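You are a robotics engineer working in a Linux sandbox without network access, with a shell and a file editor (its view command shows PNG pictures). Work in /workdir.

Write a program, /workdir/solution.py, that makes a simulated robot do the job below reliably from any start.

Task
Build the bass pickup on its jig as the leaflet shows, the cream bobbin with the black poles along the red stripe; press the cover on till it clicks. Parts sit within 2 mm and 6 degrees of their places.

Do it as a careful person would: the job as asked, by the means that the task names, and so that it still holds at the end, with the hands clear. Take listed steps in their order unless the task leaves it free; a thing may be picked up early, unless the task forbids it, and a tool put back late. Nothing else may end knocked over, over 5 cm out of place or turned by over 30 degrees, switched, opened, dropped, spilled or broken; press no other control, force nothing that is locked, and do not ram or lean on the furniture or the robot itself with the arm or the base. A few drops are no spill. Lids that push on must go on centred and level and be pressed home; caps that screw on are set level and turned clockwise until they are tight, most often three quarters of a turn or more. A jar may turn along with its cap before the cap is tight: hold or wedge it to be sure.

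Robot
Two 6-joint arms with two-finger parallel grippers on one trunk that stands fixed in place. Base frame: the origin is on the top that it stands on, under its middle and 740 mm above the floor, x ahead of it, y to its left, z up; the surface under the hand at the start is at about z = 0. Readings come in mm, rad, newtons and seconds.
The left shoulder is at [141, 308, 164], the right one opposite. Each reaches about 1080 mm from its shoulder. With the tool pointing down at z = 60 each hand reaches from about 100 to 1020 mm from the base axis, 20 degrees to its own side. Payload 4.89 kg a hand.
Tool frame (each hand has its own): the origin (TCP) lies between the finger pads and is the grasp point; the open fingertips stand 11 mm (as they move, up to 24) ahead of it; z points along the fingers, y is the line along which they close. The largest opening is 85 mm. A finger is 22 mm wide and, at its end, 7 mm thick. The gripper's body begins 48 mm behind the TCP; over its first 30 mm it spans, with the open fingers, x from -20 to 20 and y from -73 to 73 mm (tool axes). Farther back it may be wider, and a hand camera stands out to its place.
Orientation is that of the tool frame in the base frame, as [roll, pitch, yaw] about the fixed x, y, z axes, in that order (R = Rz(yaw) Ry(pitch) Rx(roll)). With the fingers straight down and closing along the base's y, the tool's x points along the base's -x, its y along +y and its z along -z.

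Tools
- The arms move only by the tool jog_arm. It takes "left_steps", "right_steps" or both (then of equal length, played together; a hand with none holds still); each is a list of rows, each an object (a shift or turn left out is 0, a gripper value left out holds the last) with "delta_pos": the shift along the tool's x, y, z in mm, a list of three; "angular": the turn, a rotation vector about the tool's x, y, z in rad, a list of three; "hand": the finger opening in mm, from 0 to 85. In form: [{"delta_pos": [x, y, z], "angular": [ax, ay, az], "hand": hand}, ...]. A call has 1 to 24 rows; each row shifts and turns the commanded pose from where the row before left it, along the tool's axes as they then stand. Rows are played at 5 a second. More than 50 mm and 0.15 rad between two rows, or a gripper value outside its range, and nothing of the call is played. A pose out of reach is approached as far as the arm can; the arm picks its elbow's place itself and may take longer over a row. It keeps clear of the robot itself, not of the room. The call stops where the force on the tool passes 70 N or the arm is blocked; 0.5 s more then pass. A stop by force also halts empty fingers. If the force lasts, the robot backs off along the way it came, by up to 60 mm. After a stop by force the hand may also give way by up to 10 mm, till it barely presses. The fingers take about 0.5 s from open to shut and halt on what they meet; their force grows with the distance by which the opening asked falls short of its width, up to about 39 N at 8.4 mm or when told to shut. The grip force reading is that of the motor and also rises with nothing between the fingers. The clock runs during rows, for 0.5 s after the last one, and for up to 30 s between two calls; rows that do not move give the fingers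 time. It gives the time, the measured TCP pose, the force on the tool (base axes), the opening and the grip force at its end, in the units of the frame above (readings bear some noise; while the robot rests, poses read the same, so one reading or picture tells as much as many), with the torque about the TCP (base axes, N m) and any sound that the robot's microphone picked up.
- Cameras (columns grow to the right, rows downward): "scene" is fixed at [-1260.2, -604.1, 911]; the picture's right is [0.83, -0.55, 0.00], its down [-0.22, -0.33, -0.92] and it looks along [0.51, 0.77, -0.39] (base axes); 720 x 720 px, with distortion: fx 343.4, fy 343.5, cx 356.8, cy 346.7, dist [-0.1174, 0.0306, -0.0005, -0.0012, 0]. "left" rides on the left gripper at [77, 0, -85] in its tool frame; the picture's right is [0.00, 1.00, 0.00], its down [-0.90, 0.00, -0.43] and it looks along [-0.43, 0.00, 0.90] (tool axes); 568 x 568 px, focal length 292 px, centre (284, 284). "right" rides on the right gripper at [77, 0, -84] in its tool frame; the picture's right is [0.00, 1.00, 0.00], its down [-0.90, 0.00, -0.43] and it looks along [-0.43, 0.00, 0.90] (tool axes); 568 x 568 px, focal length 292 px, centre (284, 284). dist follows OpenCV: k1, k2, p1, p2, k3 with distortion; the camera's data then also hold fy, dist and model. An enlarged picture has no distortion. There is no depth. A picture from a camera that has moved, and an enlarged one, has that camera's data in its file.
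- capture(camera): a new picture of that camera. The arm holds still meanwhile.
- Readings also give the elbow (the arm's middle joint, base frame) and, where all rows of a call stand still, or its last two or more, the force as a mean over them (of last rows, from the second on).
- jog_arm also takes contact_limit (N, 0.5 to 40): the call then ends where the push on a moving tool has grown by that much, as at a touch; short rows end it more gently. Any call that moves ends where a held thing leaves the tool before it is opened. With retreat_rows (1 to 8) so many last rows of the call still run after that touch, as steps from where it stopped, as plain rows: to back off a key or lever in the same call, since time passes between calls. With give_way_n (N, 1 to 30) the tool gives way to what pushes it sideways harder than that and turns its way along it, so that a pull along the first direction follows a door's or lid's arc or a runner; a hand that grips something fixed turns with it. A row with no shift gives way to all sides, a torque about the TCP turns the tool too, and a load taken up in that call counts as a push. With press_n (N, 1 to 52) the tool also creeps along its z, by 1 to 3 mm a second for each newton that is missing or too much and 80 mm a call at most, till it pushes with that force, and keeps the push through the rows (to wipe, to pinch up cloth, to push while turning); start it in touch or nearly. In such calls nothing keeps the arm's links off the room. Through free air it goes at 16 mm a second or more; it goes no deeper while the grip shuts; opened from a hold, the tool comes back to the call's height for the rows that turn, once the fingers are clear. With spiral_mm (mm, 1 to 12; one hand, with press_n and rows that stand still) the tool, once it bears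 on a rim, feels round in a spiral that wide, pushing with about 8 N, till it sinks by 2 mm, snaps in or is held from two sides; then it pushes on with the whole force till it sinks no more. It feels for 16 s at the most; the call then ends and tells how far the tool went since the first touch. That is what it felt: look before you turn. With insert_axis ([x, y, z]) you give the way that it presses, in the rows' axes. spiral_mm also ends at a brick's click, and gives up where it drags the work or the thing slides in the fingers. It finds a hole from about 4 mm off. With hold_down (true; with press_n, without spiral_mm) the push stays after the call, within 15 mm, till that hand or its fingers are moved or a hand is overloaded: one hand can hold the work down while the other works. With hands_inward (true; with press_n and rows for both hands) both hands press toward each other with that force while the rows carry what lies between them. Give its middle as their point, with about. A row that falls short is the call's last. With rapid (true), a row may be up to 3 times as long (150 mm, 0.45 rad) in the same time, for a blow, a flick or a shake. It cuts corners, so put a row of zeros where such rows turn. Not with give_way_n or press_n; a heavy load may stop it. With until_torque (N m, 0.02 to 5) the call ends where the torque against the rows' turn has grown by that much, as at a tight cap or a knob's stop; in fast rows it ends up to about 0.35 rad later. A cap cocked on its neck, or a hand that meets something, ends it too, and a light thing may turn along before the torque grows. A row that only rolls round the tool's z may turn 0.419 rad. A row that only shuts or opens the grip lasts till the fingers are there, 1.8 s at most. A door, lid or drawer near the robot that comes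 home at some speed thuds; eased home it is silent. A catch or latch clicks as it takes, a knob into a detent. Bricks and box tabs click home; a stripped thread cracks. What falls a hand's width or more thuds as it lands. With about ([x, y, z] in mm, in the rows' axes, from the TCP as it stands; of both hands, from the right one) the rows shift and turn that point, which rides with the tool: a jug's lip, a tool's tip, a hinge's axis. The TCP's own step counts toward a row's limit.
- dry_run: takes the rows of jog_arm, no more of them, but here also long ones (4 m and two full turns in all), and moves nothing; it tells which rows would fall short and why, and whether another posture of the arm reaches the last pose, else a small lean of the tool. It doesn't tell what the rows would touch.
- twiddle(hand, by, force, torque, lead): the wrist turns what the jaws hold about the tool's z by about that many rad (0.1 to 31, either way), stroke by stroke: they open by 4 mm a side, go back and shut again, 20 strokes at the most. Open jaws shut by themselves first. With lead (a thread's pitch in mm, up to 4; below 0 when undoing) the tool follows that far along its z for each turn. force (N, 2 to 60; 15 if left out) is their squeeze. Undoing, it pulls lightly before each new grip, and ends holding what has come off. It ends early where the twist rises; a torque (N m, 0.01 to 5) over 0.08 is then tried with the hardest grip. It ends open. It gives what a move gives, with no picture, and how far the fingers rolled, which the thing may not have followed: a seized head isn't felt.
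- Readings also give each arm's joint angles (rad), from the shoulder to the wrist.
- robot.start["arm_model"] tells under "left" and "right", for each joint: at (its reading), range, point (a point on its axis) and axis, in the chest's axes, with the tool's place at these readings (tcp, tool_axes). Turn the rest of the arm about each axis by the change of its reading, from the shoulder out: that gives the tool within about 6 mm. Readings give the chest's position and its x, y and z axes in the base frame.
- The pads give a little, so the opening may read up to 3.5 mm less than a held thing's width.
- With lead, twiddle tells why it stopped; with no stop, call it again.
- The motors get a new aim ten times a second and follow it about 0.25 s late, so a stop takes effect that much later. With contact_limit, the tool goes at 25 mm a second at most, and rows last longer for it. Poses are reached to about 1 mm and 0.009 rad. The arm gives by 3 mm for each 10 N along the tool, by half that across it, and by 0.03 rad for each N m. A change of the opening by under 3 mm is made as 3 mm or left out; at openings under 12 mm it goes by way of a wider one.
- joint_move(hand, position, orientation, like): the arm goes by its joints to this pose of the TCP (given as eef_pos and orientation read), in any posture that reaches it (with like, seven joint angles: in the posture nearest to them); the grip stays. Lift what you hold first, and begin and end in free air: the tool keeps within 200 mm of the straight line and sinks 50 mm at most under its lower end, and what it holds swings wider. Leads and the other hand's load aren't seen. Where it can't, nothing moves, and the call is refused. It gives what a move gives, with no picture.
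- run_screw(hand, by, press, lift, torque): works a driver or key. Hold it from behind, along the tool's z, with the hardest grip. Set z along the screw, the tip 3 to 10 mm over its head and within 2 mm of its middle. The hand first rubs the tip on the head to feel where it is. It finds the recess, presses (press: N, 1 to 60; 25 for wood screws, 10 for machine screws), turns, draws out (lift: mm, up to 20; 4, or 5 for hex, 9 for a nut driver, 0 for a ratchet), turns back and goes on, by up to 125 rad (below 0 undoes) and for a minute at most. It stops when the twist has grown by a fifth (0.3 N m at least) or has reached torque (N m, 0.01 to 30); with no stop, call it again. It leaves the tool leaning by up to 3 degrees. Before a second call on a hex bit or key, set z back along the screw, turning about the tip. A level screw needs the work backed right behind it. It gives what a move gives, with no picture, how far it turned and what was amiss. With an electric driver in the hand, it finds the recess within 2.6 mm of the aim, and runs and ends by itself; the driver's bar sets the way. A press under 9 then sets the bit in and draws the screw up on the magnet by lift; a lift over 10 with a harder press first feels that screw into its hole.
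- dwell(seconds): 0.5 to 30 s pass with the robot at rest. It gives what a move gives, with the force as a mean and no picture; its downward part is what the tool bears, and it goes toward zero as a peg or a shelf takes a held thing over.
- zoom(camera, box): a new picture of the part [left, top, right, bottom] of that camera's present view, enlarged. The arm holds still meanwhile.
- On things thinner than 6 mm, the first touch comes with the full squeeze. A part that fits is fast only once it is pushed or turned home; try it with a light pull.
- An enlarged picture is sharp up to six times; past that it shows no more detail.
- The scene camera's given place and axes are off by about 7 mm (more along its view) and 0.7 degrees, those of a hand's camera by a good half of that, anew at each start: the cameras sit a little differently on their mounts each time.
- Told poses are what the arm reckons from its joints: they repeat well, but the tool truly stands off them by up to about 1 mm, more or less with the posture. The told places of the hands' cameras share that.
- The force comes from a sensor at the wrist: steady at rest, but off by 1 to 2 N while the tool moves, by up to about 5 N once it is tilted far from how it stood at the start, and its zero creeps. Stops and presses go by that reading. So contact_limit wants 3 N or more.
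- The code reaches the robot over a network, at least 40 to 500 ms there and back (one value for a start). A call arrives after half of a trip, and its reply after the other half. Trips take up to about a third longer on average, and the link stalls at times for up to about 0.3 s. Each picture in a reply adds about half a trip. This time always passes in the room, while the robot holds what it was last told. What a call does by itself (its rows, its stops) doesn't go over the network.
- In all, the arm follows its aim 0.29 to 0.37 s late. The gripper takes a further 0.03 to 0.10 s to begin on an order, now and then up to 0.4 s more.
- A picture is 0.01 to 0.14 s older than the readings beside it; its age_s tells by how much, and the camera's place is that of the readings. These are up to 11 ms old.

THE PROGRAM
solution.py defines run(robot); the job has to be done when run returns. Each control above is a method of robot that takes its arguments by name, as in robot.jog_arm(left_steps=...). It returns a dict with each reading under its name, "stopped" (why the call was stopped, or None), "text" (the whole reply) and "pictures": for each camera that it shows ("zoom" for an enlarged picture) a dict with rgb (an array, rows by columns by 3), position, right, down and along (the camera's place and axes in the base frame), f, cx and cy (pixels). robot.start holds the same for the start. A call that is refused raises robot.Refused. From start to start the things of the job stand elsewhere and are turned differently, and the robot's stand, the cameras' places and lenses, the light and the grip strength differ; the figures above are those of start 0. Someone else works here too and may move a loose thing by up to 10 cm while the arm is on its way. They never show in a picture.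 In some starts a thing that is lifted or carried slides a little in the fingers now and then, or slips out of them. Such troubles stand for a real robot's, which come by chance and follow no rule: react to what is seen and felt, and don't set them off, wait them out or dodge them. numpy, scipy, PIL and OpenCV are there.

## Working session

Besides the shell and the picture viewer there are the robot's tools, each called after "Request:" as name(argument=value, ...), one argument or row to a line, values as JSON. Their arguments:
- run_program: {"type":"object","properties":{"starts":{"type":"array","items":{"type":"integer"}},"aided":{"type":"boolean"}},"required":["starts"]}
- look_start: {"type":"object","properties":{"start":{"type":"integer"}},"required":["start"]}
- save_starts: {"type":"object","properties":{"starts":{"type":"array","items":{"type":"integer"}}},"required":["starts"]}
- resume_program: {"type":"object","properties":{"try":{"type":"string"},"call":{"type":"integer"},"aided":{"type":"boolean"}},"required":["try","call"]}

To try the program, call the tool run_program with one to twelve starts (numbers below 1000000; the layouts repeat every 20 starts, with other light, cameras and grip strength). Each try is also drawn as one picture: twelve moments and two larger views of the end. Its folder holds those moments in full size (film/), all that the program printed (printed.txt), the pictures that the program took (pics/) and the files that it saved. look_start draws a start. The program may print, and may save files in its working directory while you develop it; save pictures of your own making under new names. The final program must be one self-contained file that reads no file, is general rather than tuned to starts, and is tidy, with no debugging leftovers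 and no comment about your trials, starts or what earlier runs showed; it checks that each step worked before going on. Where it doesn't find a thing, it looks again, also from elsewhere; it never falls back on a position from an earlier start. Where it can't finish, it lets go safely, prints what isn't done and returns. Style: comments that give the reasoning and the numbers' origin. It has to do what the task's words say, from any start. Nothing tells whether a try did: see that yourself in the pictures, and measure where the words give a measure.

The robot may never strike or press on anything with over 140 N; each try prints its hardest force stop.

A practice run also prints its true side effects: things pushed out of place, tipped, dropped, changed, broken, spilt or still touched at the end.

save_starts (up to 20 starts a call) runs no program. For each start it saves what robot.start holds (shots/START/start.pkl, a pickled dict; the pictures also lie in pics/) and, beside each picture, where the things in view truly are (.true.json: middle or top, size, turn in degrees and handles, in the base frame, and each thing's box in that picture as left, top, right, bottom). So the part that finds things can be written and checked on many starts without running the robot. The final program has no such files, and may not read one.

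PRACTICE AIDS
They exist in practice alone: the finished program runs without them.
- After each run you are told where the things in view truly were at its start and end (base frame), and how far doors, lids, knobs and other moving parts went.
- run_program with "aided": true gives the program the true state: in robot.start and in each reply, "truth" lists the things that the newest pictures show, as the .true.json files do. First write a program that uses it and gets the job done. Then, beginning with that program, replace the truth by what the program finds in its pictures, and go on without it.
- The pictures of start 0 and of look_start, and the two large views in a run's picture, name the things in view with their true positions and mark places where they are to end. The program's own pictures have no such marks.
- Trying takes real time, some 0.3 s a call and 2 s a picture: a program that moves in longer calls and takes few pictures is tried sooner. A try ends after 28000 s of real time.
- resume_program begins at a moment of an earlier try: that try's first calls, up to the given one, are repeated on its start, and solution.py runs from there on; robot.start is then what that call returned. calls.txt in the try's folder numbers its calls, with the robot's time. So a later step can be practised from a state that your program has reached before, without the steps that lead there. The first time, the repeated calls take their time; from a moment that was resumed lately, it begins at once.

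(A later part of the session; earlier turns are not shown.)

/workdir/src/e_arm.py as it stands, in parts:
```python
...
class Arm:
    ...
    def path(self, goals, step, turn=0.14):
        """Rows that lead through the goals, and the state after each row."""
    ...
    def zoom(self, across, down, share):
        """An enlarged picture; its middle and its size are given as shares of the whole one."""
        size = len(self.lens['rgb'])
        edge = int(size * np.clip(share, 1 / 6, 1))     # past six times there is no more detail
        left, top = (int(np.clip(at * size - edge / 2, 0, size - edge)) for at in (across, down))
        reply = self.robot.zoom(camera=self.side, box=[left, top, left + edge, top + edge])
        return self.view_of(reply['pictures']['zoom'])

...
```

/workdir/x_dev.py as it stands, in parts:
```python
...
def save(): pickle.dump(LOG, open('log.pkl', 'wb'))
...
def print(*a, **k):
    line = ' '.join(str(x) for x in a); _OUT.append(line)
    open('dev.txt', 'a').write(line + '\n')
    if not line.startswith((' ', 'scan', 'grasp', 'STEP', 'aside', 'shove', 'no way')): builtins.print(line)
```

View /workdir/m1.png

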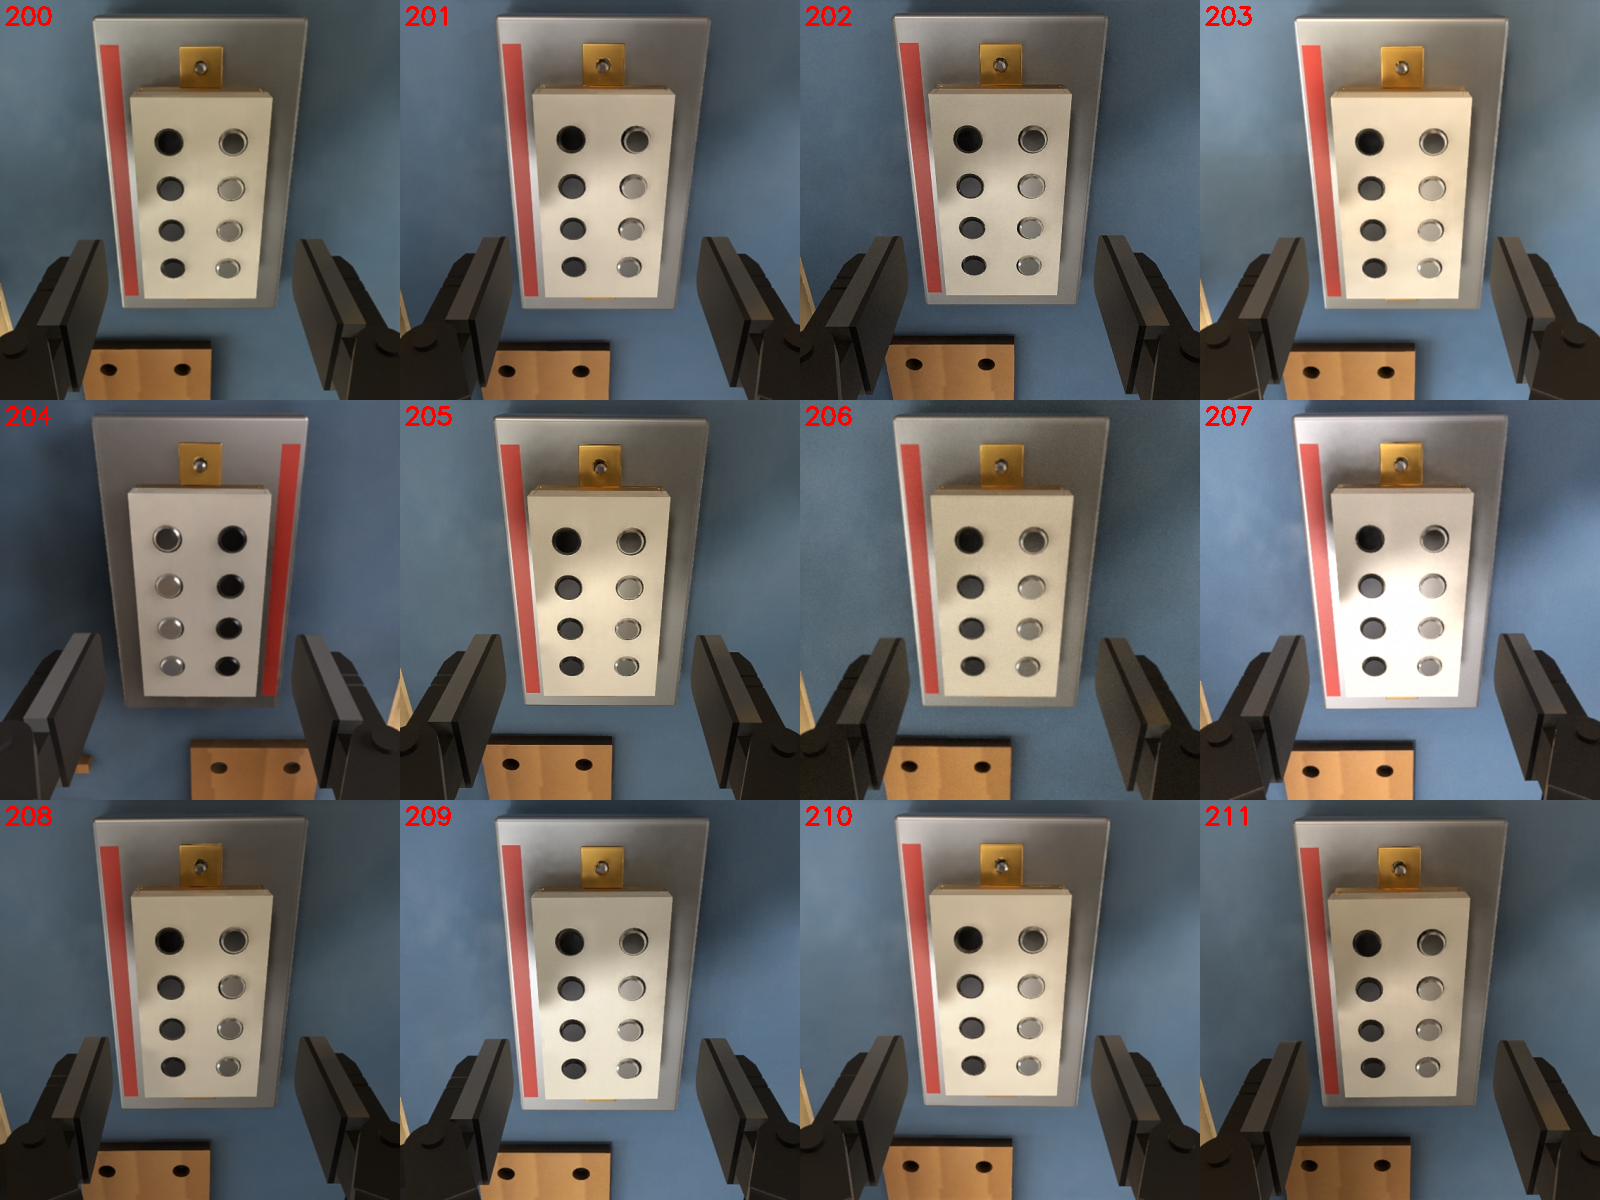

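Request:
run_program(
  starts=[212,213,214,215,216,217,218,219,222,223,232,233],
)

```text
start 212: the program ran to its end; ended at 815 s after 533 calls; force stops 0; side effects: none; picture: runs/036_start212/film.png
truly, at the start (base frame, mm): brass baseplate middle [360.0, 125.0, 22.0], turned -90.0 degrees; cream wound bobbin middle [340.0, -30.0, 16.0], turned -93.0 degrees; black pole piece middle [404.0, 212.0, 5.0], turned 179.0 degrees; black wound bobbin middle [405.0, -78.0, 16.0], turned 101.0 degrees; silver pole piece middle [373.0, -324.0, 9.0], turned -132.0 degrees; pickup cover middle [394.0, -246.0, 12.0], turned -170.0 degrees; leaflet middle [555.0, -30.0, 133.0], turned -90.0 degrees; drum tension gauge middle [810.0, 160.0, 112.0], turned -90.0 degrees; drum key middle [779.0, 299.0, 66.0], turned -70.0 degrees; board wiper middle [800.0, -100.0, 75.0], turned -10.0 degrees; blue parts board middle [285.0, -30.0, 9.0], turned -90.0 degrees; pickup jig middle [255.0, -30.0, 23.0], turned -90.0 degrees
truly, at the end (base frame, mm): brass baseplate middle [256.0, -29.0, 34.0], turned -90.0 degrees; cream wound bobbin middle [244.0, -29.0, 39.0], turned -90.0 degrees; black pole piece middle [244.0, -39.0, 41.0], turned -26.0 degrees; black pole piece middle [244.0, -58.0, 41.0], turned 125.0 degrees; black pole piece middle [244.0, -1.0, 41.0], turned 99.0 degrees; black pole piece middle [244.0, -20.0, 41.0], turned -43.0 degrees; black wound bobbin middle [268.0, -29.0, 39.0], turned -90.0 degrees; silver pole piece middle [268.0, -20.0, 41.0], turned 76.0 degrees; silver pole piece middle [267.0, -1.0, 41.0], turned 32.0 degrees; silver pole piece middle [268.0, -39.0, 41.0], turned 173.0 degrees; silver pole piece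 middle [268.0, -58.0, 41.0], turned -37.0 degrees; pickup cover middle [256.0, -29.0, 43.0], turned -90.0 degrees
the bobbin is no longer where it was; trying again
The pickup is built.

start 213: the program ran to its end; ended at 688 s after 510 calls; force stops 0; side effects: none; picture: runs/036_start213/film.png
truly, at the start (base frame, mm): brass baseplate middle [310.0, 125.0, 22.0], turned -90.0 degrees; cream wound bobbin middle [317.0, -85.0, 16.0], turned -53.0 degrees; black wound bobbin middle [373.0, -246.0, 16.0], turned -78.0 degrees; pickup cover middle [310.0, -185.0, 14.0], turned -94.0 degrees; board wiper middle [750.0, -100.0, 75.0], turned -10.0 degrees; leaflet middle [513.0, -35.0, 133.0], turned -91.0 degrees; drum tension gauge middle [760.0, 160.0, 112.0], turned -90.0 degrees; drum key middle [729.0, 299.0, 66.0], turned -70.0 degrees
truly, at the end (base frame, mm): brass baseplate middle [205.0, -30.0, 34.0], turned -90.0 degrees; cream wound bobbin middle [194.0, -30.0, 39.0], turned -90.0 degrees; black pole piece middle [194.0, -40.0, 41.0], turned -57.0 degrees; black pole piece middle [194.0, -21.0, 41.0], turned -56.0 degrees; black pole piece middle [194.0, -2.0, 41.0], turned 99.0 degrees; black pole piece middle [194.0, -59.0, 41.0], turned 13.0 degrees; black wound bobbin middle [217.0, -30.0, 39.0], turned -90.0 degrees; silver pole piece middle [217.0, -59.0, 41.0], turned -150.0 degrees; silver pole piece middle [217.0, -40.0, 41.0], turned -80.0 degrees; silver pole piece middle [217.0, -21.0, 41.0], turned 55.0 degrees; silver pole piece middle [217.0, -2.0, 41.0], turned 58.0 degrees; pickup cover middle [205.0, -30.0, 43.0], turned -90.0 degrees
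the pole is no longer where it was; trying again
The pickup is built.

start 214: the program ran to its end; ended at 759 s after 538 calls; force stops 0; side effects: none; picture: runs/036_start214/film.png
truly, at the start (base frame, mm): brass baseplate middle [410.0, 125.0, 22.0], turned -90.0 degrees; cream wound bobbin middle [477.0, 48.0, 16.0], turned 89.0 degrees; black pole piece middle [454.0, 251.0, 9.0], turned 106.0 degrees; black wound bobbin middle [431.0, -29.0, 16.0], turned -87.0 degrees; silver pole piece middle [452.0, -324.0, 9.0], turned -52.0 degrees; pickup cover middle [434.0, -189.0, 14.0], turned 145.0 degrees; leaflet middle [608.0, -55.0, 133.0], turned -89.0 degrees; drum key middle [829.0, 299.0, 66.0], turned -70.0 degrees; drum tension gauge middle [860.0, 160.0, 112.0], turned -90.0 degrees; board wiper middle [850.0, -100.0, 75.0], turned -10.0 degrees
truly, at the end (base frame, mm): brass baseplate middle [305.0, -30.0, 34.0], turned -90.0 degrees; cream wound bobbin middle [294.0, -29.0, 39.0], turned -90.0 degrees; black pole piece middle [294.0, -39.0, 41.0], turned 55.0 degrees; black pole piece middle [294.0, -1.0, 41.0], turned -125.0 degrees; black pole piece middle [294.0, -20.0, 41.0], turned 76.0 degrees; black pole piece middle [294.0, -58.0, 41.0], turned 14.0 degrees; black wound bobbin middle [317.0, -29.0, 39.0], turned -90.0 degrees; silver pole piece middle [317.0, -1.0, 41.0], turned -79.0 degrees; silver pole piece middle [318.0, -39.0, 41.0], turned 45.0 degrees; silver pole piece middle [317.0, -20.0, 41.0], turned 54.0 degrees; silver pole piece middle [317.0, -58.0, 41.0], turned 32.0 degrees; pickup cover middle [305.0, -30.0, 43.0], turned 90.0 degrees
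The pickup is built.

start 215: the program ran to its end; ended at 758 s after 506 calls; force stops 0; side effects: none; picture: runs/036_start215/film.png
truly, at the start (base frame, mm): brass baseplate middle [410.0, 225.0, 22.0], turned -90.0 degrees; cream wound bobbin middle [401.0, 19.0, 16.0], turned 175.0 degrees; black wound bobbin middle [473.0, 36.0, 16.0], turned -87.0 degrees; silver pole piece middle [348.0, -214.0, 9.0], turned 5.0 degrees; silver pole piece middle [352.0, -181.0, 9.0], turned 98.0 degrees; pickup cover middle [444.0, -71.0, 14.0], turned -139.0 degrees; leaflet middle [608.0, 61.0, 133.0], turned -91.0 degrees; drum key middle [829.0, 399.0, 66.0], turned -70.0 degrees; blue parts board middle [335.0, 70.0, 9.0], turned -90.0 degrees; pickup jig middle [305.0, 70.0, 23.0], turned -90.0 degrees
truly, at the end (base frame, mm): brass baseplate middle [305.0, 69.0, 34.0], turned -90.0 degrees; cream wound bobbin middle [294.0, 69.0, 39.0], turned -90.0 degrees; black pole piece middle [294.0, 40.0, 41.0], turned 127.0 degrees; black pole piece middle [294.0, 97.0, 41.0], turned -56.0 degrees; black pole piece middle [294.0, 60.0, 41.0], turned 136.0 degrees; black pole piece middle [294.0, 78.0, 41.0], turned -79.0 degrees; black wound bobbin middle [317.0, 69.0, 39.0], turned -90.0 degrees; silver pole piece middle [317.0, 78.0, 41.0], turned 56.0 degrees; silver pole piece middle [317.0, 41.0, 41.0], turned 78.0 degrees; silver pole piece middle [317.0, 98.0, 41.0], turned -35.0 degrees; silver pole piece middle [317.0, 59.0, 41.0], turned 54.0 degrees; pickup cover middle [305.0, 69.0, 43.0], turned 90.0 degrees
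this pole has the other colour; trying again
The pickup is built.

start 216: the program ran to its end; ended at 808 s after 496 calls; force stops 0; side effects: none; picture: runs/036_start216/film.png
truly, at the start (base frame, mm): brass baseplate middle [360.0, 175.0, 22.0], turned -90.0 degrees; cream wound bobbin middle [340.0, 20.0, 16.0], turned -93.0 degrees; black pole piece middle [316.0, 181.0, 18.0], turned 113.0 degrees; black pole piece middle [308.0, 143.0, 18.0], turned 54.0 degrees; black wound bobbin middle [388.0, -74.0, 16.0], turned 133.0 degrees; pickup cover middle [371.0, -176.0, 14.0], turned -89.0 degrees; leaflet middle [561.0, 33.0, 133.0], turned -89.0 degrees; board wiper middle [800.0, -50.0, 75.0], turned -10.0 degrees; drum tension gauge middle [810.0, 210.0, 112.0], turned -90.0 degrees; drum key middle [779.0, 349.0, 66.0], turned -70.0 degrees; blue parts board middle [285.0, 20.0, 9.0], turned -90.0 degrees; pickup jig middle [255.0, 20.0, 23.0], turned -90.0 degrees
truly, at the end (base frame, mm): brass baseplate middle [255.0, 19.0, 34.0], turned -90.0 degrees; cream wound bobbin middle [244.0, 19.0, 39.0], turned -90.0 degrees; black pole piece middle [244.0, 9.0, 41.0], turned 124.0 degrees; black pole piece middle [244.0, 29.0, 41.0], turned 160.0 degrees; black pole piece middle [243.0, -9.0, 41.0], turned 148.0 degrees; black pole piece middle [243.0, 47.0, 41.0], turned 99.0 degrees; black wound bobbin middle [267.0, 19.0, 39.0], turned -90.0 degrees; silver pole piece middle [267.0, 48.0, 41.0], turned 3.0 degrees; silver pole piece middle [267.0, -10.0, 41.0], turned -10.0 degrees; silver pole piece middle [266.0, 10.0, 41.0], turned 110.0 degrees; silver pole piece middle [266.0, 29.0, 41.0], turned -168.0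 degrees; pickup cover middle [255.0, 19.0, 43.0], turned -90.0 degrees
the fingers missed the pole; trying again
The pickup is built.

start 217: the program ran to its end; ended at 895 s after 544 calls; force stops 0; side effects: none; picture: runs/036_start217/film.png
truly, at the start (base frame, mm): brass baseplate middle [360.0, 175.0, 22.0], turned -90.0 degrees; cream wound bobbin middle [340.0, 20.0, 16.0], turned -93.0 degrees; black pole piece middle [134.0, 195.0, 9.0], turned -28.0 degrees; black wound bobbin middle [406.0, 31.0, 16.0], turned 48.0 degrees; silver pole piece middle [293.0, -256.0, 9.0], turned 54.0 degrees; silver pole piece middle [302.0, -222.0, 5.0], turned 176.0 degrees; pickup cover middle [370.0, -95.0, 14.0], turned -120.0 degrees; leaflet middle [563.0, 20.0, 133.0], turned -92.0 degrees; board wiper middle [800.0, -50.0, 75.0], turned -10.0 degrees; drum key middle [779.0, 349.0, 66.0], turned -70.0 degrees; blue parts board middle [285.0, 20.0, 9.0], turned -90.0 degrees; pickup jig middle [255.0, 20.0, 23.0], turned -90.0 degrees; drum tension gauge middle [810.0, 210.0, 112.0], turned -90.0 degrees; glockenspiel middle [840.0, 650.0, 80.0], turned -90.0 degrees
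truly, at the end (base frame, mm): brass baseplate middle [256.0, 19.0, 34.0], turned -90.0 degrees; cream wound bobbin middle [244.0, 19.0, 39.0], turned -90.0 degrees; black pole piece middle [244.0, 29.0, 41.0], turned 102.0 degrees; black pole piece middle [244.0, -9.0, 41.0], turned -80.0 degrees; black pole piece middle [244.0, 10.0, 41.0], turned 13.0 degrees; black pole piece middle [244.0, 48.0, 41.0], turned 147.0 degrees; black wound bobbin middle [268.0, 19.0, 39.0], turned -90.0 degrees; silver pole piece middle [268.0, 29.0, 41.0], turned 169.0 degrees; silver pole piece middle [268.0, -10.0, 41.0], turned 145.0 degrees; silver pole piece middle [268.0, 48.0, 41.0], turned 29.0 degrees; silver pole piece middle [268.0, 9.0, 41.0], turned -101.0 degrees; pickup cover middle [256.0, 19.0, 43.0], turned -90.0 degrees
stopped in row 12 (left hand): the held thing left the tool; the commanded pose is now the measured one; trying again
The pickup is built.

start 218: the program ran to its end; ended at 782 s after 472 calls; force stops 0; side effects: none; picture: runs/036_start218/film.png
truly, at the start (base frame, mm): brass baseplate middle [360.0, 175.0, 22.0], turned -90.0 degrees; cream wound bobbin middle [340.0, 20.0, 16.0], turned -93.0 degrees; black pole piece middle [406.0, 282.0, 9.0], turned 29.0 degrees; black wound bobbin middle [428.0, 36.0, 16.0], turned -93.0 degrees; pickup cover middle [404.0, -134.0, 14.0], turned -113.0 degrees; leaflet middle [555.0, 20.0, 133.0], turned -90.0 degrees; drum tension gauge middle [810.0, 210.0, 112.0], turned -90.0 degrees; drum key middle [779.0, 349.0, 66.0], turned -70.0 degrees; board wiper middle [800.0, -50.0, 75.0], turned -10.0 degrees; blue parts board middle [285.0, 20.0, 9.0], turned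 -90.0 degrees; pickup jig middle [255.0, 20.0, 23.0], turned -90.0 degrees
truly, at the end (base frame, mm): brass baseplate middle [255.0, 20.0, 34.0], turned -90.0 degrees; cream wound bobbin middle [244.0, 19.0, 39.0], turned -90.0 degrees; black pole piece middle [244.0, 10.0, 41.0], turned -170.0 degrees; black pole piece middle [243.0, -9.0, 41.0], turned -68.0 degrees; black pole piece middle [244.0, 29.0, 41.0], turned 102.0 degrees; black pole piece middle [244.0, 48.0, 41.0], turned -59.0 degrees; black wound bobbin middle [267.0, 20.0, 39.0], turned -90.0 degrees; silver pole piece middle [267.0, 29.0, 41.0], turned -167.0 degrees; silver pole piece middle [267.0, 48.0, 41.0], turned -58.0 degrees; silver pole piece middle [267.0, 10.0, 41.0], turned -169.0 degrees; silver pole piece middle [267.0, -9.0, 41.0], turned -10.0 degrees; pickup cover middle [255.0, 20.0, 43.0], turned -90.0 degrees
this pole has the other colour; trying again
this pole has the other colour; trying again
this pole has the other colour; trying again
the pole is no longer where it was; trying again
The pickup is built.

start 219: the program ran to its end; ended at 620 s after 467 calls; force stops 0; side effects: none; picture: runs/036_start219/film.png
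truly, at the start (base frame, mm): brass baseplate middle [410.0, 175.0, 22.0], turned -90.0 degrees; cream wound bobbin middle [394.0, 58.0, 16.0], turned 76.0 degrees; black pole piece middle [416.0, 283.0, 9.0], turned -70.0 degrees; black wound bobbin middle [443.0, -42.0, 16.0], turned 48.0 degrees; silver pole piece middle [358.0, -70.0, 18.0], turned 85.0 degrees; pickup cover middle [374.0, -187.0, 14.0], turned 104.0 degrees; leaflet middle [603.0, 11.0, 133.0], turned -89.0 degrees; drum key middle [829.0, 349.0, 66.0], turned -70.0 degrees; drum tension gauge middle [860.0, 210.0, 112.0], turned -90.0 degrees; board wiper middle [850.0, -50.0, 75.0], turned -10.0 degrees; blue parts board middle [335.0, 20.0, 9.0], turned -90.0 degrees; pickup jig middle [305.0, 20.0, 23.0], turned -90.0 degrees
truly, at the end (base frame, mm): brass baseplate middle [305.0, 19.0, 34.0], turned -90.0 degrees; cream wound bobbin middle [294.0, 19.0, 39.0], turned -90.0 degrees; black pole piece middle [294.0, 29.0, 41.0], turned 10.0 degrees; black pole piece middle [294.0, 48.0, 41.0], turned 11.0 degrees; black pole piece middle [294.0, 10.0, 41.0], turned -40.0 degrees; black pole piece middle [294.0, -9.0, 41.0], turned -161.0 degrees; black wound bobbin middle [317.0, 20.0, 39.0], turned -90.0 degrees; silver pole piece middle [317.0, 48.0, 41.0], turned 37.0 degrees; silver pole piece middle [317.0, 10.0, 41.0], turned -104.0 degrees; silver pole piece middle [318.0, -9.0, 41.0], turned 31.0 degrees; silver pole piece middle [317.0, 29.0, 41.0], turned 170.0 degrees; pickup cover middle [305.0, 19.0, 43.0], turned 90.0 degrees
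stopped in row 9 (right hand): the held thing left the tool; the commanded pose is now the measured one; trying again
The pickup is built.

start 222: the program ran to its end; ended at 889 s after 662 calls; force stops 0; side effects: none; picture: runs/036_start222/film.png
truly, at the start (base frame, mm): brass baseplate middle [360.0, 175.0, 22.0], turned -90.0 degrees; cream wound bobbin middle [340.0, 20.0, 16.0], turned -93.0 degrees; black wound bobbin middle [390.0, 20.0, 16.0], turned -87.0 degrees; pickup cover middle [347.0, -174.0, 14.0], turned -18.0 degrees; leaflet middle [550.0, 24.0, 133.0], turned -90.0 degrees; board wiper middle [800.0, -50.0, 75.0], turned -10.0 degrees; drum key middle [779.0, 349.0, 66.0], turned -70.0 degrees; drum tension gauge middle [810.0, 210.0, 112.0], turned -90.0 degrees; blue parts board middle [285.0, 20.0, 9.0], turned -90.0 degrees; pickup jig middle [255.0, 20.0, 23.0], turned -90.0 degrees; glockenspiel middle [840.0, 650.0, 80.0], turned -90.0 degrees
truly, at the end (base frame, mm): brass baseplate middle [255.0, 20.0, 34.0], turned -90.0 degrees; cream wound bobbin middle [244.0, 20.0, 39.0], turned -90.0 degrees; black pole piece middle [243.0, 29.0, 41.0], turned -80.0 degrees; black pole piece middle [244.0, 10.0, 41.0], turned 115.0 degrees; black pole piece middle [244.0, -9.0, 41.0], turned -42.0 degrees; black pole piece middle [244.0, 48.0, 41.0], turned 167.0 degrees; black wound bobbin middle [267.0, 20.0, 39.0], turned -90.0 degrees; silver pole piece middle [267.0, -8.0, 41.0], turned 169.0 degrees; silver pole piece middle [267.0, 48.0, 41.0], turned -100.0 degrees; silver pole piece middle [267.0, 29.0, 41.0], turned 79.0 degrees; silver pole piece middle [267.0, 10.0, 41.0], turned 157.0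 degrees; pickup cover middle [255.0, 20.0, 43.0], turned -90.0 degrees
the silver pole is not in its seat; trying again
the silver pole is not in its seat; trying again
the pole is no longer where it was; trying again
The pickup is built.

start 223: the program ran to its end; ended at 868 s after 603 calls; force stops 0; side effects: none; picture: runs/036_start223/film.png
truly, at the start (base frame, mm): brass baseplate middle [310.0, 225.0, 22.0], turned -90.0 degrees; cream wound bobbin middle [346.0, -27.0, 16.0], turned 21.0 degrees; black wound bobbin middle [373.0, 89.0, 16.0], turned -92.0 degrees; pickup cover middle [287.0, -139.0, 14.0], turned 174.0 degrees; leaflet middle [508.0, 79.0, 133.0], turned -89.0 degrees; drum key middle [729.0, 399.0, 66.0], turned -70.0 degrees; drum tension gauge middle [760.0, 260.0, 112.0], turned -90.0 degrees; glockenspiel middle [790.0, 700.0, 80.0], turned -90.0 degrees; board wiper middle [750.0, 0.0, 75.0], turned -10.0 degrees; blue parts board middle [235.0, 70.0, 9.0], turned -90.0 degrees; pickup jig middle [205.0, 70.0, 23.0], turned -90.0 degrees
truly, at the end (base frame, mm): brass baseplate middle [205.0, 69.0, 34.0], turned -90.0 degrees; cream wound bobbin middle [194.0, 69.0, 39.0], turned -90.0 degrees; black pole piece middle [194.0, 41.0, 41.0], turned -91.0 degrees; black pole piece middle [194.0, 98.0, 41.0], turned -11.0 degrees; black pole piece middle [194.0, 79.0, 41.0], turned -10.0 degrees; black pole piece middle [194.0, 60.0, 41.0], turned 101.0 degrees; black wound bobbin middle [217.0, 70.0, 39.0], turned -90.0 degrees; silver pole piece middle [217.0, 41.0, 41.0], turned 76.0 degrees; silver pole piece middle [218.0, 98.0, 41.0], turned -34.0 degrees; silver pole piece middle [218.0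, 79.0, 41.0], turned -10.0 degrees; silver pole piece middle [217.0, 60.0, 41.0], turned -125.0 degrees; pickup cover middle [205.0, 69.0, 43.0], turned 90.0 degrees; drum key middle [729.0, 399.0, 66.0], turned -70.0 degrees
the pole is no longer where it was; trying again
The pickup is built.

start 232: the program ran to its end; ended at 678 s after 527 calls; force stops 0; side effects: none; picture: runs/036_start232/film.png
truly, at the start (base frame, mm): brass baseplate middle [360.0, 125.0, 22.0], turned -90.0 degrees; cream wound bobbin middle [340.0, -30.0, 16.0], turned -93.0 degrees; black pole piece middle [404.0, 212.0, 5.0], turned 179.0 degrees; black wound bobbin middle [405.0, -78.0, 16.0], turned 101.0 degrees; silver pole piece middle [373.0, -324.0, 9.0], turned -132.0 degrees; pickup cover middle [394.0, -246.0, 12.0], turned -170.0 degrees; leaflet middle [555.0, -30.0, 133.0], turned -90.0 degrees; drum tension gauge middle [810.0, 160.0, 112.0], turned -90.0 degrees; drum key middle [779.0, 299.0, 66.0], turned -70.0 degrees; board wiper middle [800.0, -100.0, 75.0], turned -10.0 degrees; blue parts board middle [285.0, -30.0, 9.0], turned -90.0 degrees; pickup jig middle [255.0, -30.0, 23.0], turned -90.0 degrees
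truly, at the end (base frame, mm): brass baseplate middle [255.0, -30.0, 34.0], turned -90.0 degrees; cream wound bobbin middle [244.0, -31.0, 39.0], turned -90.0 degrees; black pole piece middle [244.0, -40.0, 41.0], turned -28.0 degrees; black pole piece middle [244.0, -59.0, 41.0], turned 81.0 degrees; black pole piece middle [244.0, -2.0, 41.0], turned 101.0 degrees; black pole piece middle [244.0, -21.0, 41.0], turned -44.0 degrees; black wound bobbin middle [267.0, -30.0, 39.0], turned -90.0 degrees; silver pole piece middle [267.0, -21.0, 41.0], turned 77.0 degrees; silver pole piece middle [267.0, -2.0, 41.0], turned 35.0 degrees; silver pole piece middle [268.0, -40.0, 41.0], turned 169.0 degrees; silver pole piece middle [267.0, -59.0, 41.0], turned -38.0 degrees; pickup cover middle [255.0, -30.0, 43.0], turned -89.0 degrees
the bobbin is no longer where it was; trying again
The pickup is built.

start 233: the program ran to its end; ended at 640 s after 451 calls; force stops 0; side effects: none; picture: runs/036_start233/film.png
truly, at the start (base frame, mm): brass baseplate middle [310.0, 125.0, 22.0], turned -90.0 degrees; cream wound bobbin middle [317.0, -85.0, 16.0], turned -53.0 degrees; black wound bobbin middle [373.0, -246.0, 16.0], turned -78.0 degrees; silver pole piece middle [282.0, -288.0, 9.0], turned -117.0 degrees; pickup cover middle [310.0, -185.0, 14.0], turned -94.0 degrees; leaflet middle [513.0, -35.0, 133.0], turned -91.0 degrees; drum tension gauge middle [760.0, 160.0, 112.0], turned -90.0 degrees; drum key middle [729.0, 299.0, 66.0], turned -70.0 degrees; board wiper middle [750.0, -100.0, 75.0], turned -10.0 degrees
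truly, at the end (base frame, mm): brass baseplate middle [206.0, -30.0, 34.0], turned -90.0 degrees; cream wound bobbin middle [194.0, -31.0, 39.0], turned -90.0 degrees; black pole piece middle [194.0, -40.0, 41.0], turned -58.0 degrees; black pole piece middle [194.0, -21.0, 41.0], turned -56.0 degrees; black pole piece middle [194.0, -2.0, 41.0], turned 97.0 degrees; black pole piece middle [194.0, -59.0, 41.0], turned 13.0 degrees; black wound bobbin middle [217.0, -30.0, 39.0], turned -90.0 degrees; silver pole piece middle [217.0, -59.0, 41.0], turned -149.0 degrees; silver pole piece middle [217.0, -40.0, 41.0], turned -31.0 degrees; silver pole piece middle [217.0, -21.0, 41.0], turned 57.0 degrees; silver pole piece middle [217.0, -2.0, 41.0], turned 56.0 degrees; pickup cover middle [206.0, -30.0, 43.0], turned -90.0 degrees
The pickup is built.
```

```bash
cd /workdir && cmp solution.py final_v1.py && echo same && python3 lint.py; wc -l solution.py; grep -nE "open\(|pickle|truth|imwrite|np\.load|#dev|start [0-9]+" solution.py | head; ls runs | tail -30
```

```text
same
unused def run
undefined set()
1802 solution.py
034_start48
034_start5
034_start51
034_start66
034_start7
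034_start9
035_start200
035_start201
035_start202
035_start203
035_start204
035_start205
035_start206
035_start207
035_start208
035_start209
035_start210
035_start211
036_start212
036_start213
036_start214
036_start215
036_start216
036_start217
036_start218
036_start219
036_start222
036_start223
036_start232
036_start233
```

```bash
cd /workdir && for d in runs/035* runs/036*; do if [ -f $d/printed.txt ]; then echo "== $d"; cat $d/printed.txt | head -20; fi; done
```

```text
== runs/035_start200
the bobbin is no longer where it was; trying again
The pickup is built.
== runs/035_start201
the pole is no longer where it was; trying again
The pickup is built.
== runs/035_start202
the right arm did not reach its goal; trying again
The pickup is built.
== runs/035_start203
stopped in row 7 (left hand): the held thing left the tool; the commanded pose is now the measured one; trying again
The pickup is built.
== runs/035_start204
The pickup is built.
== runs/035_start205
The pickup is built.
== runs/035_start206
The pickup is built.
== runs/035_start207
The pickup is built.
== runs/035_start208
The pickup is built.
== runs/035_start209
The pickup is built.
== runs/035_start210
stopped in row 6 (left hand): the held thing left the tool; the commanded pose is now the measured one; trying again
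The pickup is built.
== runs/035_start211
The pickup is built.
== runs/036_start212
the bobbin is no longer where it was; trying again
The pickup is built.
== runs/036_start213
the pole is no longer where it was; trying again
The pickup is built.
== runs/036_start214
The pickup is built.
== runs/036_start215
this pole has the other colour; trying again
The pickup is built.
== runs/036_start216
the fingers missed the pole; trying again
The pickup is built.
== runs/036_start217
stopped in row 12 (left hand): the held thing left the tool; the commanded pose is now the measured one; trying again
The pickup is built.
== runs/036_start218
this pole has the other colour; trying again
this pole has the other colour; trying again
this pole has the other colour; trying again
the pole is no longer where it was; trying again
The pickup is built.
== runs/036_start219
stopped in row 9 (right hand): the held thing left the tool; the commanded pose is now the measured one; trying again
The pickup is built.
== runs/036_start222
the silver pole is not in its seat; trying again
the silver pole is not in its seat; trying again
the pole is no longer where it was; trying again
The pickup is built.
== runs/036_start223
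the pole is no longer where it was; trying again
The pickup is built.
== runs/036_start232
the bobbin is no longer where it was; trying again
The pickup is built.
== runs/036_start233
The pickup is built.
```

```bash
cd /workdir && ls runs/036_start222 runs/036_start222/film; ls runs/036_start222/pics | grep png | tr '\n' ' '; echo; cut -c1-170 runs/036_start222/calls.txt | head -220
```

```text
runs/036_start222:
calls.txt
film
film.png
pics
printed.txt
solution.py

runs/036_start222/film:
00_0s.png
01_38s.png
02_74s.png
03_114s.png
04_162s.png
05_226s.png
06_280s.png
07_388s.png
08_535s.png
09_664s.png
10_776s.png
11_889s.png
000_left.png 000_right.png 000_scene.png 006_left.png 009_zoom.png 011_zoom.png 014_zoom.png 016_zoom.png 019_zoom.png 026_left.png 027_zoom.png 029_zoom.png 030_zoom.png 031_zoom.png 035_zoom.png 036_zoom.png 037_zoom.png 038_zoom.png 039_zoom.png 040_zoom.png 042_zoom.png 043_zoom.png 046_zoom.png 047_zoom.png 049_zoom.png 050_zoom.png 051_zoom.png 052_zoom.png 053_zoom.png 054_zoom.png 061_right.png 064_zoom.png 066_zoom.png 069_zoom.png 071_zoom.png 074_zoom.png 084_zoom.png 085_zoom.png 086_zoom.png 091_zoom.png 093_zoom.png 102_zoom.png 104_zoom.png 119_zoom.png 123_zoom.png 125_zoom.png 133_zoom.png 135_zoom.png 150_zoom.png 154_zoom.png 156_zoom.png 164_zoom.png 166_zoom.png 180_zoom.png 184_zoom.png 186_zoom.png 194_zoom.png 195_zoom.png 197_zoom.png 198_zoom.png 211_zoom.png 220_zoom.png 222_zoom.png 230_zoom.png 231_zoom.png 233_zoom.png 234_zoom.png 246_zoom.png 255_zoom.png 257_zoom.png 266_zoom.png 267_zoom.png 269_zoom.png 270_zoom.png 282_zoom.png 286_zoom.png 288_zoom.png 296_zoom.png 297_zoom.png 299_zoom.png 300_zoom.png 308_zoom.png 309_zoom.png 318_zoom.png 319_zoom.png 330_zoom.png 331_zoom.png 342_zoom.png 343_zoom.png 352_zoom.png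 353_zoom.png 373_zoom.png 376_zoom.png 380_zoom.png 382_zoom.png 389_zoom.png 390_zoom.png 392_zoom.png 393_zoom.png 402_zoom.png 403_zoom.png 420_zoom.png 423_zoom.png 427_zoom.png 430_zoom.png 435_zoom.png 437_zoom.png 454_zoom.png 456_zoom.png 472_zoom.png 474_zoom.png 482_zoom.png 483_zoom.png 485_zoom.png 486_zoom.png 497_zoom.png 501_zoom.png 503_zoom.png 511_zoom.png 512_zoom.png 514_zoom.png 515_zoom.png 526_zoom.png 530_zoom.png 532_zoom.png 540_zoom.png 541_zoom.png 543_zoom.png 544_zoom.png 555_zoom.png 559_zoom.png 561_zoom.png 568_zoom.png 569_zoom.png 572_zoom.png 573_zoom.png 584_zoom.png 634_zoom.png 636_zoom.png 652_zoom.png 654_zoom.png 661_zoom.png 662_zoom.png 664_zoom.png 665_zoom.png 677_zoom.png 681_zoom.png 683_zoom.png 690_zoom.png 692_zoom.png 714_zoom.png 
1 2.6 s jog_arm
2 6.5 s jog_arm
3 9.7 s jog_arm
4 11.2 s jog_arm
5 11.3 s capture
6 13.9 s jog_arm
7 14.0 s zoom
8 16.0 s jog_arm
9 16.0 s zoom
10 19.6 s jog_arm
11 19.7 s zoom
12 23.3 s jog_arm
13 23.4 s zoom
14 27.0 s jog_arm
15 27.0 s zoom
16 28.9 s jog_arm
17 31.6 s jog_arm
18 33.1 s jog_arm
19 33.2 s dry_run
20 37.3 s jog_arm
21 37.4 s capture
22 38.5 s zoom
23 40.1 s zoom
24 42.2 s zoom
25 42.7 s zoom
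26 43.4 s dry_run
27 45.9 s jog_arm
28 46.0 s zoom
29 47.3 s zoom
30 48.8 s zoom
31 49.4 s zoom
32 50.4 s zoom
33 51.1 s zoom
34 51.9 s zoom
35 52.6 s zoom
36 53.2 s dry_run
37 55.6 s jog_arm
38 55.7 s zoom
39 57.0 s zoom
40 58.2 s zoom
41 58.9 s zoom
42 59.6 s zoom
43 60.3 s zoom
44 61.6 s zoom
45 62.2 s zoom
46 62.9 s dry_run
47 67.2 s jog_arm
48 70.4 s jog_arm
49 72.0 s jog_arm
50 72.0 s capture
51 74.4 s jog_arm
52 74.5 s zoom
53 76.5 s jog_arm
54 76.5 s zoom
55 80.1 s jog_arm
56 80.2 s zoom
57 83.8 s jog_arm
58 83.8 s zoom
59 87.4 s jog_arm
60 87.5 s zoom
61 89.1 s jog_arm
62 92.0 s jog_arm
63 93.5 s jog_arm
64 93.6 s dry_run
65 97.7 s jog_arm
66 97.8 s dry_run
67 100.3 s jog_arm
68 100.4 s zoom
69 101.7 s zoom
70 103.2 s zoom
71 103.8 s dry_run
72 103.9 s dry_run
73 108.2 s jog_arm
74 108.3 s zoom
75 110.2 s jog_arm
76 110.3 s zoom
77 112.3 s jog_arm
78 114.5 s jog_arm
79 116.3 s jog_arm
80 118.1 s jog_arm
81 118.2 s dry_run
82 121.1 s jog_arm
83 121.2 s zoom
84 122.7 s jog_arm
85 122.7 s zoom
86 124.2 s jog_arm
87 125.9 s jog_arm
88 130.7 s jog_arm
89 134.3 s jog_arm
90 135.4 s jog_arm
91 136.8 s jog_arm
92 138.1 s jog_arm
93 141.1 s jog_arm
94 142.8 s jog_arm
95 144.2 s jog_arm
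96 145.6 s jog_arm
97 145.6 s zoom
98 145.8 s dry_run
99 145.8 s dry_run
100 147.8 s jog_arm
101 147.9 s zoom
102 149.7 s jog_arm
103 149.7 s zoom
104 151.5 s jog_arm
105 153.7 s jog_arm
106 154.8 s jog_arm
107 156.6 s jog_arm
108 156.7 s dry_run
109 159.0 s jog_arm
110 159.1 s zoom
111 160.5 s jog_arm
112 160.6 s zoom
113 162.0 s jog_arm
114 164.0 s jog_arm
115 168.8 s jog_arm
116 171.7 s jog_arm
117 172.9 s jog_arm
118 174.2 s jog_arm
119 175.6 s jog_arm
120 178.2 s jog_arm
121 180.0 s jog_arm
122 181.3 s jog_arm
123 182.7 s jog_arm
124 182.8 s zoom
125 182.9 s dry_run
126 183.0 s dry_run
127 185.3 s jog_arm
128 185.4 s zoom
129 187.2 s jog_arm
130 187.3 s zoom
131 189.1 s jog_arm
132 191.3 s jog_arm
133 192.4 s jog_arm
134 194.2 s jog_arm
135 194.2 s dry_run
136 196.8 s jog_arm
137 196.9 s zoom
138 198.3 s jog_arm
139 198.4 s zoom
140 199.9 s jog_arm
141 201.6 s jog_arm
142 206.4 s jog_arm
143 208.3 s jog_arm
144 209.5 s jog_arm
145 210.8 s jog_arm
146 212.2 s jog_arm
147 214.9 s jog_arm
148 216.7 s jog_arm
149 218.0 s jog_arm
150 219.4 s jog_arm
151 219.4 s zoom
152 219.6 s dry_run
153 219.7 s dry_run
154 222.4 s jog_arm
155 222.5 s zoom
156 224.3 s jog_arm
157 224.4 s zoom
158 226.3 s jog_arm
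159 228.5 s jog_arm
160 229.7 s jog_arm
161 231.4 s jog_arm
162 231.5 s dry_run
163 234.2 s jog_arm
164 234.3 s zoom
165 234.4 s zoom
166 235.8 s jog_arm
167 235.9 s zoom
168 236.0 s zoom
169 237.4 s jog_arm
170 239.2 s jog_arm
171 243.0 s jog_arm
172 244.1 s jog_arm
173 245.7 s jog_arm
174 247.0 s jog_arm
175 250.5 s jog_arm
176 252.2 s jog_arm
177 253.6 s jog_arm
178 255.2 s jog_arm
179 255.2 s zoom
180 255.6 s dry_run
181 255.7 s dry_run
182 261.2 s jog_arm
183 262.4 s jog_arm
184 265.6 s jog_arm
185 265.6 s dry_run
186 270.8 s jog_arm
187 270.8 s zoom
188 272.8 s jog_arm
189 272.9 s zoom
190 274.8 s jog_arm
191 276.9 s jog_arm
192 278.1 s jog_arm
193 279.9 s jog_arm
194 279.9 s dry_run
195 282.7 s jog_arm
196 282.7 s zoom
197 282.8 s zoom
198 284.3 s jog_arm
199 284.3 s zoom
200 284.4 s zoom
201 285.9 s jog_arm
202 287.6 s jog_arm
203 291.2 s jog_arm
204 292.4 s jog_arm
205 293.9 s jog_arm
206 295.3 s jog_arm
207 299.0 s jog_arm
208 300.7 s jog_arm
209 302.1 s jog_arm
210 303.4 s jog_arm
211 303.5 s zoom
212 303.7 s dry_run
213 303.8 s dry_run
214 309.4 s jog_arm
215 310.5 s jog_arm
216 313.7 s jog_arm
217 313.7 s dry_run
218 317.1 s jog_arm
219 317.1 s zoom
220 319.0 s jog_arm
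```

```bash
cd /workdir && grep -n "not in its seat" -B60 -A25 solution.py | sed -n 1,200p
```

```text
1661-        if not self.carry(self.aim_at(step).shifted([0, 0, step.entry + 12])):
1662-            return False
1663-        if not self.see_both(step):
1664-            return False
1665-        for attempt in range(7):
1666-            hold.arm.move(hold.hand_for(self.aim_at(step).shifted([0, 0, step.entry + 3.5])), step=10)
1667-            hold.check()
1668-            if not self.see_both(step):
1669-                return False
1670-            # From the third try on it aims a little aside, each time another way.
1671-            shift = (attempt > 1) * 0.6 * np.array([math.cos(2.4 * attempt), math.sin(2.4 * attempt), 0])
1672-            hold.arm.move(hold.hand_for(self.aim_at(step).shifted(shift + [0, 0, step.entry + 3])))
1673-            if self.lower(step, shift):
1674-                return True
1675-        return False
1676-
1677-    def press_home(self, arm, step):
1678-        """Press the middle of a part that was let go. Tells whether it is then home."""
1679-        # Shut fingers fit between the poles; on the cover they bear on both its sides, outside of them.
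1680-        opening = 38 if step.kind is LID else 0
1681-        seat = self.seat(step)
1682-        yaw = seat.yaw + math.pi * round(wrap(arm.aim[3] - seat.yaw) / math.pi)
1683-        home = Pose.of(*seat.p[:2], seat.p[2] + step.kind.top + fingertip(opening), yaw)
1684-        arm.move(home.shifted([0, 0, step.entry + 5]), opening=opening)
1685-        arm.feel(home.shifted([0, 0, -3]), step=1.5)
1686-
1687-        def proud():
1688-            return arm.pose.p[2] - home.p[2]
1689-
1690-        # The cover waits 2 mm up on its catches. What stands higher has an edge on a rim, and is rubbed off it.
1691-        loose = 2.8 if step.kind is LID else 1.0
1692-        for radius in (0.0,) if step.kind is POLE else (0.8, 1.4, 2.0):
1693-            if proud() > loose:
1694-                arm.rub(radius, 5)
1695-        if step.kind is LID and proud() < loose:
1696-            arm.press_till_click(42)        # push fits take up to 30 N
1697-        seated = arm.clicked if step.kind is LID else abs(proud()) < 1.5
1698-        # What both fingertips bear on counts as held, so the robot ends the move as they leave it.
1699-        arm.follow([home.shifted([0, 0, 10])], step=5)
1700-        arm.move(home.shifted([0, 0, 30]))
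1701-        return seated
1702-
1703-    def confirm(self, step):
1704-        """Count the part that was let go as built, if it feels and looks so."""
1705-        arm, thing = self.active, self.placed
1706-        # A cocked part may come free only as the fingers leave it, so it gets a second press.
1707-        home = self.press_home(arm, step) or self.press_home(arm, step)
1708-        thing.pose, self.placed = self.seat(step), None
1709-        self.built.append(thing)
1710-        arm.grip(60)
1711-        view = self.look_at_pickup(arm)
1712-        self.see_jig(view)
1713-        shown = [self.see_built(view, part) for part in (self.built[1:3] if step.kind is POLE else [thing])]
1714-        if home and (step.kind is POLE or shown[0] > 0.5):
1715-            self.snapshot = arm, arm.aimed, view
1716-            return
1717-        self.built.pop()
1718-        self.last_seen = thing.pose.p
1719-        if home and step.kind is LID:       # to take it again would lift the whole pickup off the jig
1720-            raise Unfinished('the cover has clicked, but is not seen in its seat')
1721:        raise Setback('the %s is not in its seat' % step.name)
1722-
1723-    # ---- the job
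1724-
1725-    def choose(self, step):
1726-        for again in (False, True):
1727-            if again:   # what is known may be out of date
1728-                self.loose, self.vacant = [thing for thing in self.loose if thing.kind is not step.kind], []
1729-                self.search(self.stations())
1730-            things = [thing for thing in self.loose if thing.kind is step.kind and thing.may_be(step.light)]
1731-            if things:
1732-                return min(things, key=lambda thing: (
1733-                    thing.light != step.light, thing.failures, np.linalg.norm(thing.pose.p - self.active.pose.p)))
1734-        raise Unfinished('no %s can be found' % step.name)
1735-
1736-    def do(self, step):
1737-        if self.placed:
1738-            return self.confirm(step)
1739-        thing = self.choose(step)
1740-        thing.failures += 1
1741-        for _ in range(5):
1742-            self.pick(thing, step)
1743-            self.active.clicked = False
1744-            if self.hold.inside.tilt < 0.2 and self.insert(step):
1745-                self.placed = thing
1746-                self.let_go(step.entry + 5)
```

View /workdir/runs/036_start222/film.png

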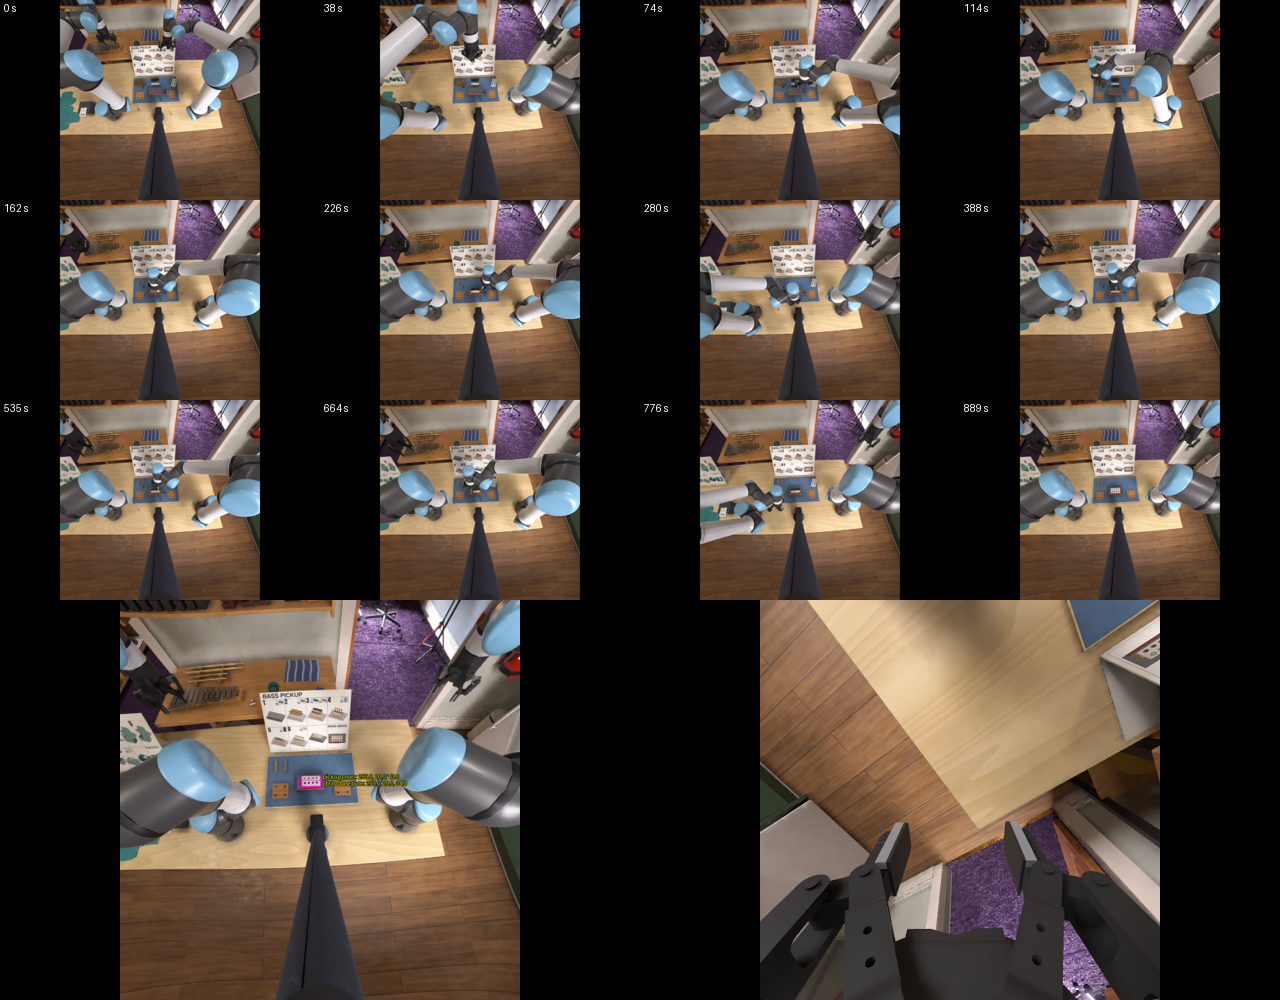

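```bash
cd /workdir && python3 - <<'E'
from PIL import Image, ImageDraw
import glob,os
fs=sorted(glob.glob('runs/036_start222/pics/*zoom.png'))
fs=[f for f in fs if 280<=int(os.path.basename(f)[:3])<=530]
print(len(fs))
W=8;S=230
H=(len(fs)+W-1)//W
m=Image.new('RGB',(W*S,H*S))
for i,f in enumerate(fs):
    im=Image.open(f).convert('RGB').resize((S,S))
    ImageDraw.Draw(im).text((4,4),os.path.basename(f)[:3],fill=(255,0,255))
    m.paste(im,((i%W)*S,(i//W)*S))
m.save('m222.png')
E
```

```text
50
```

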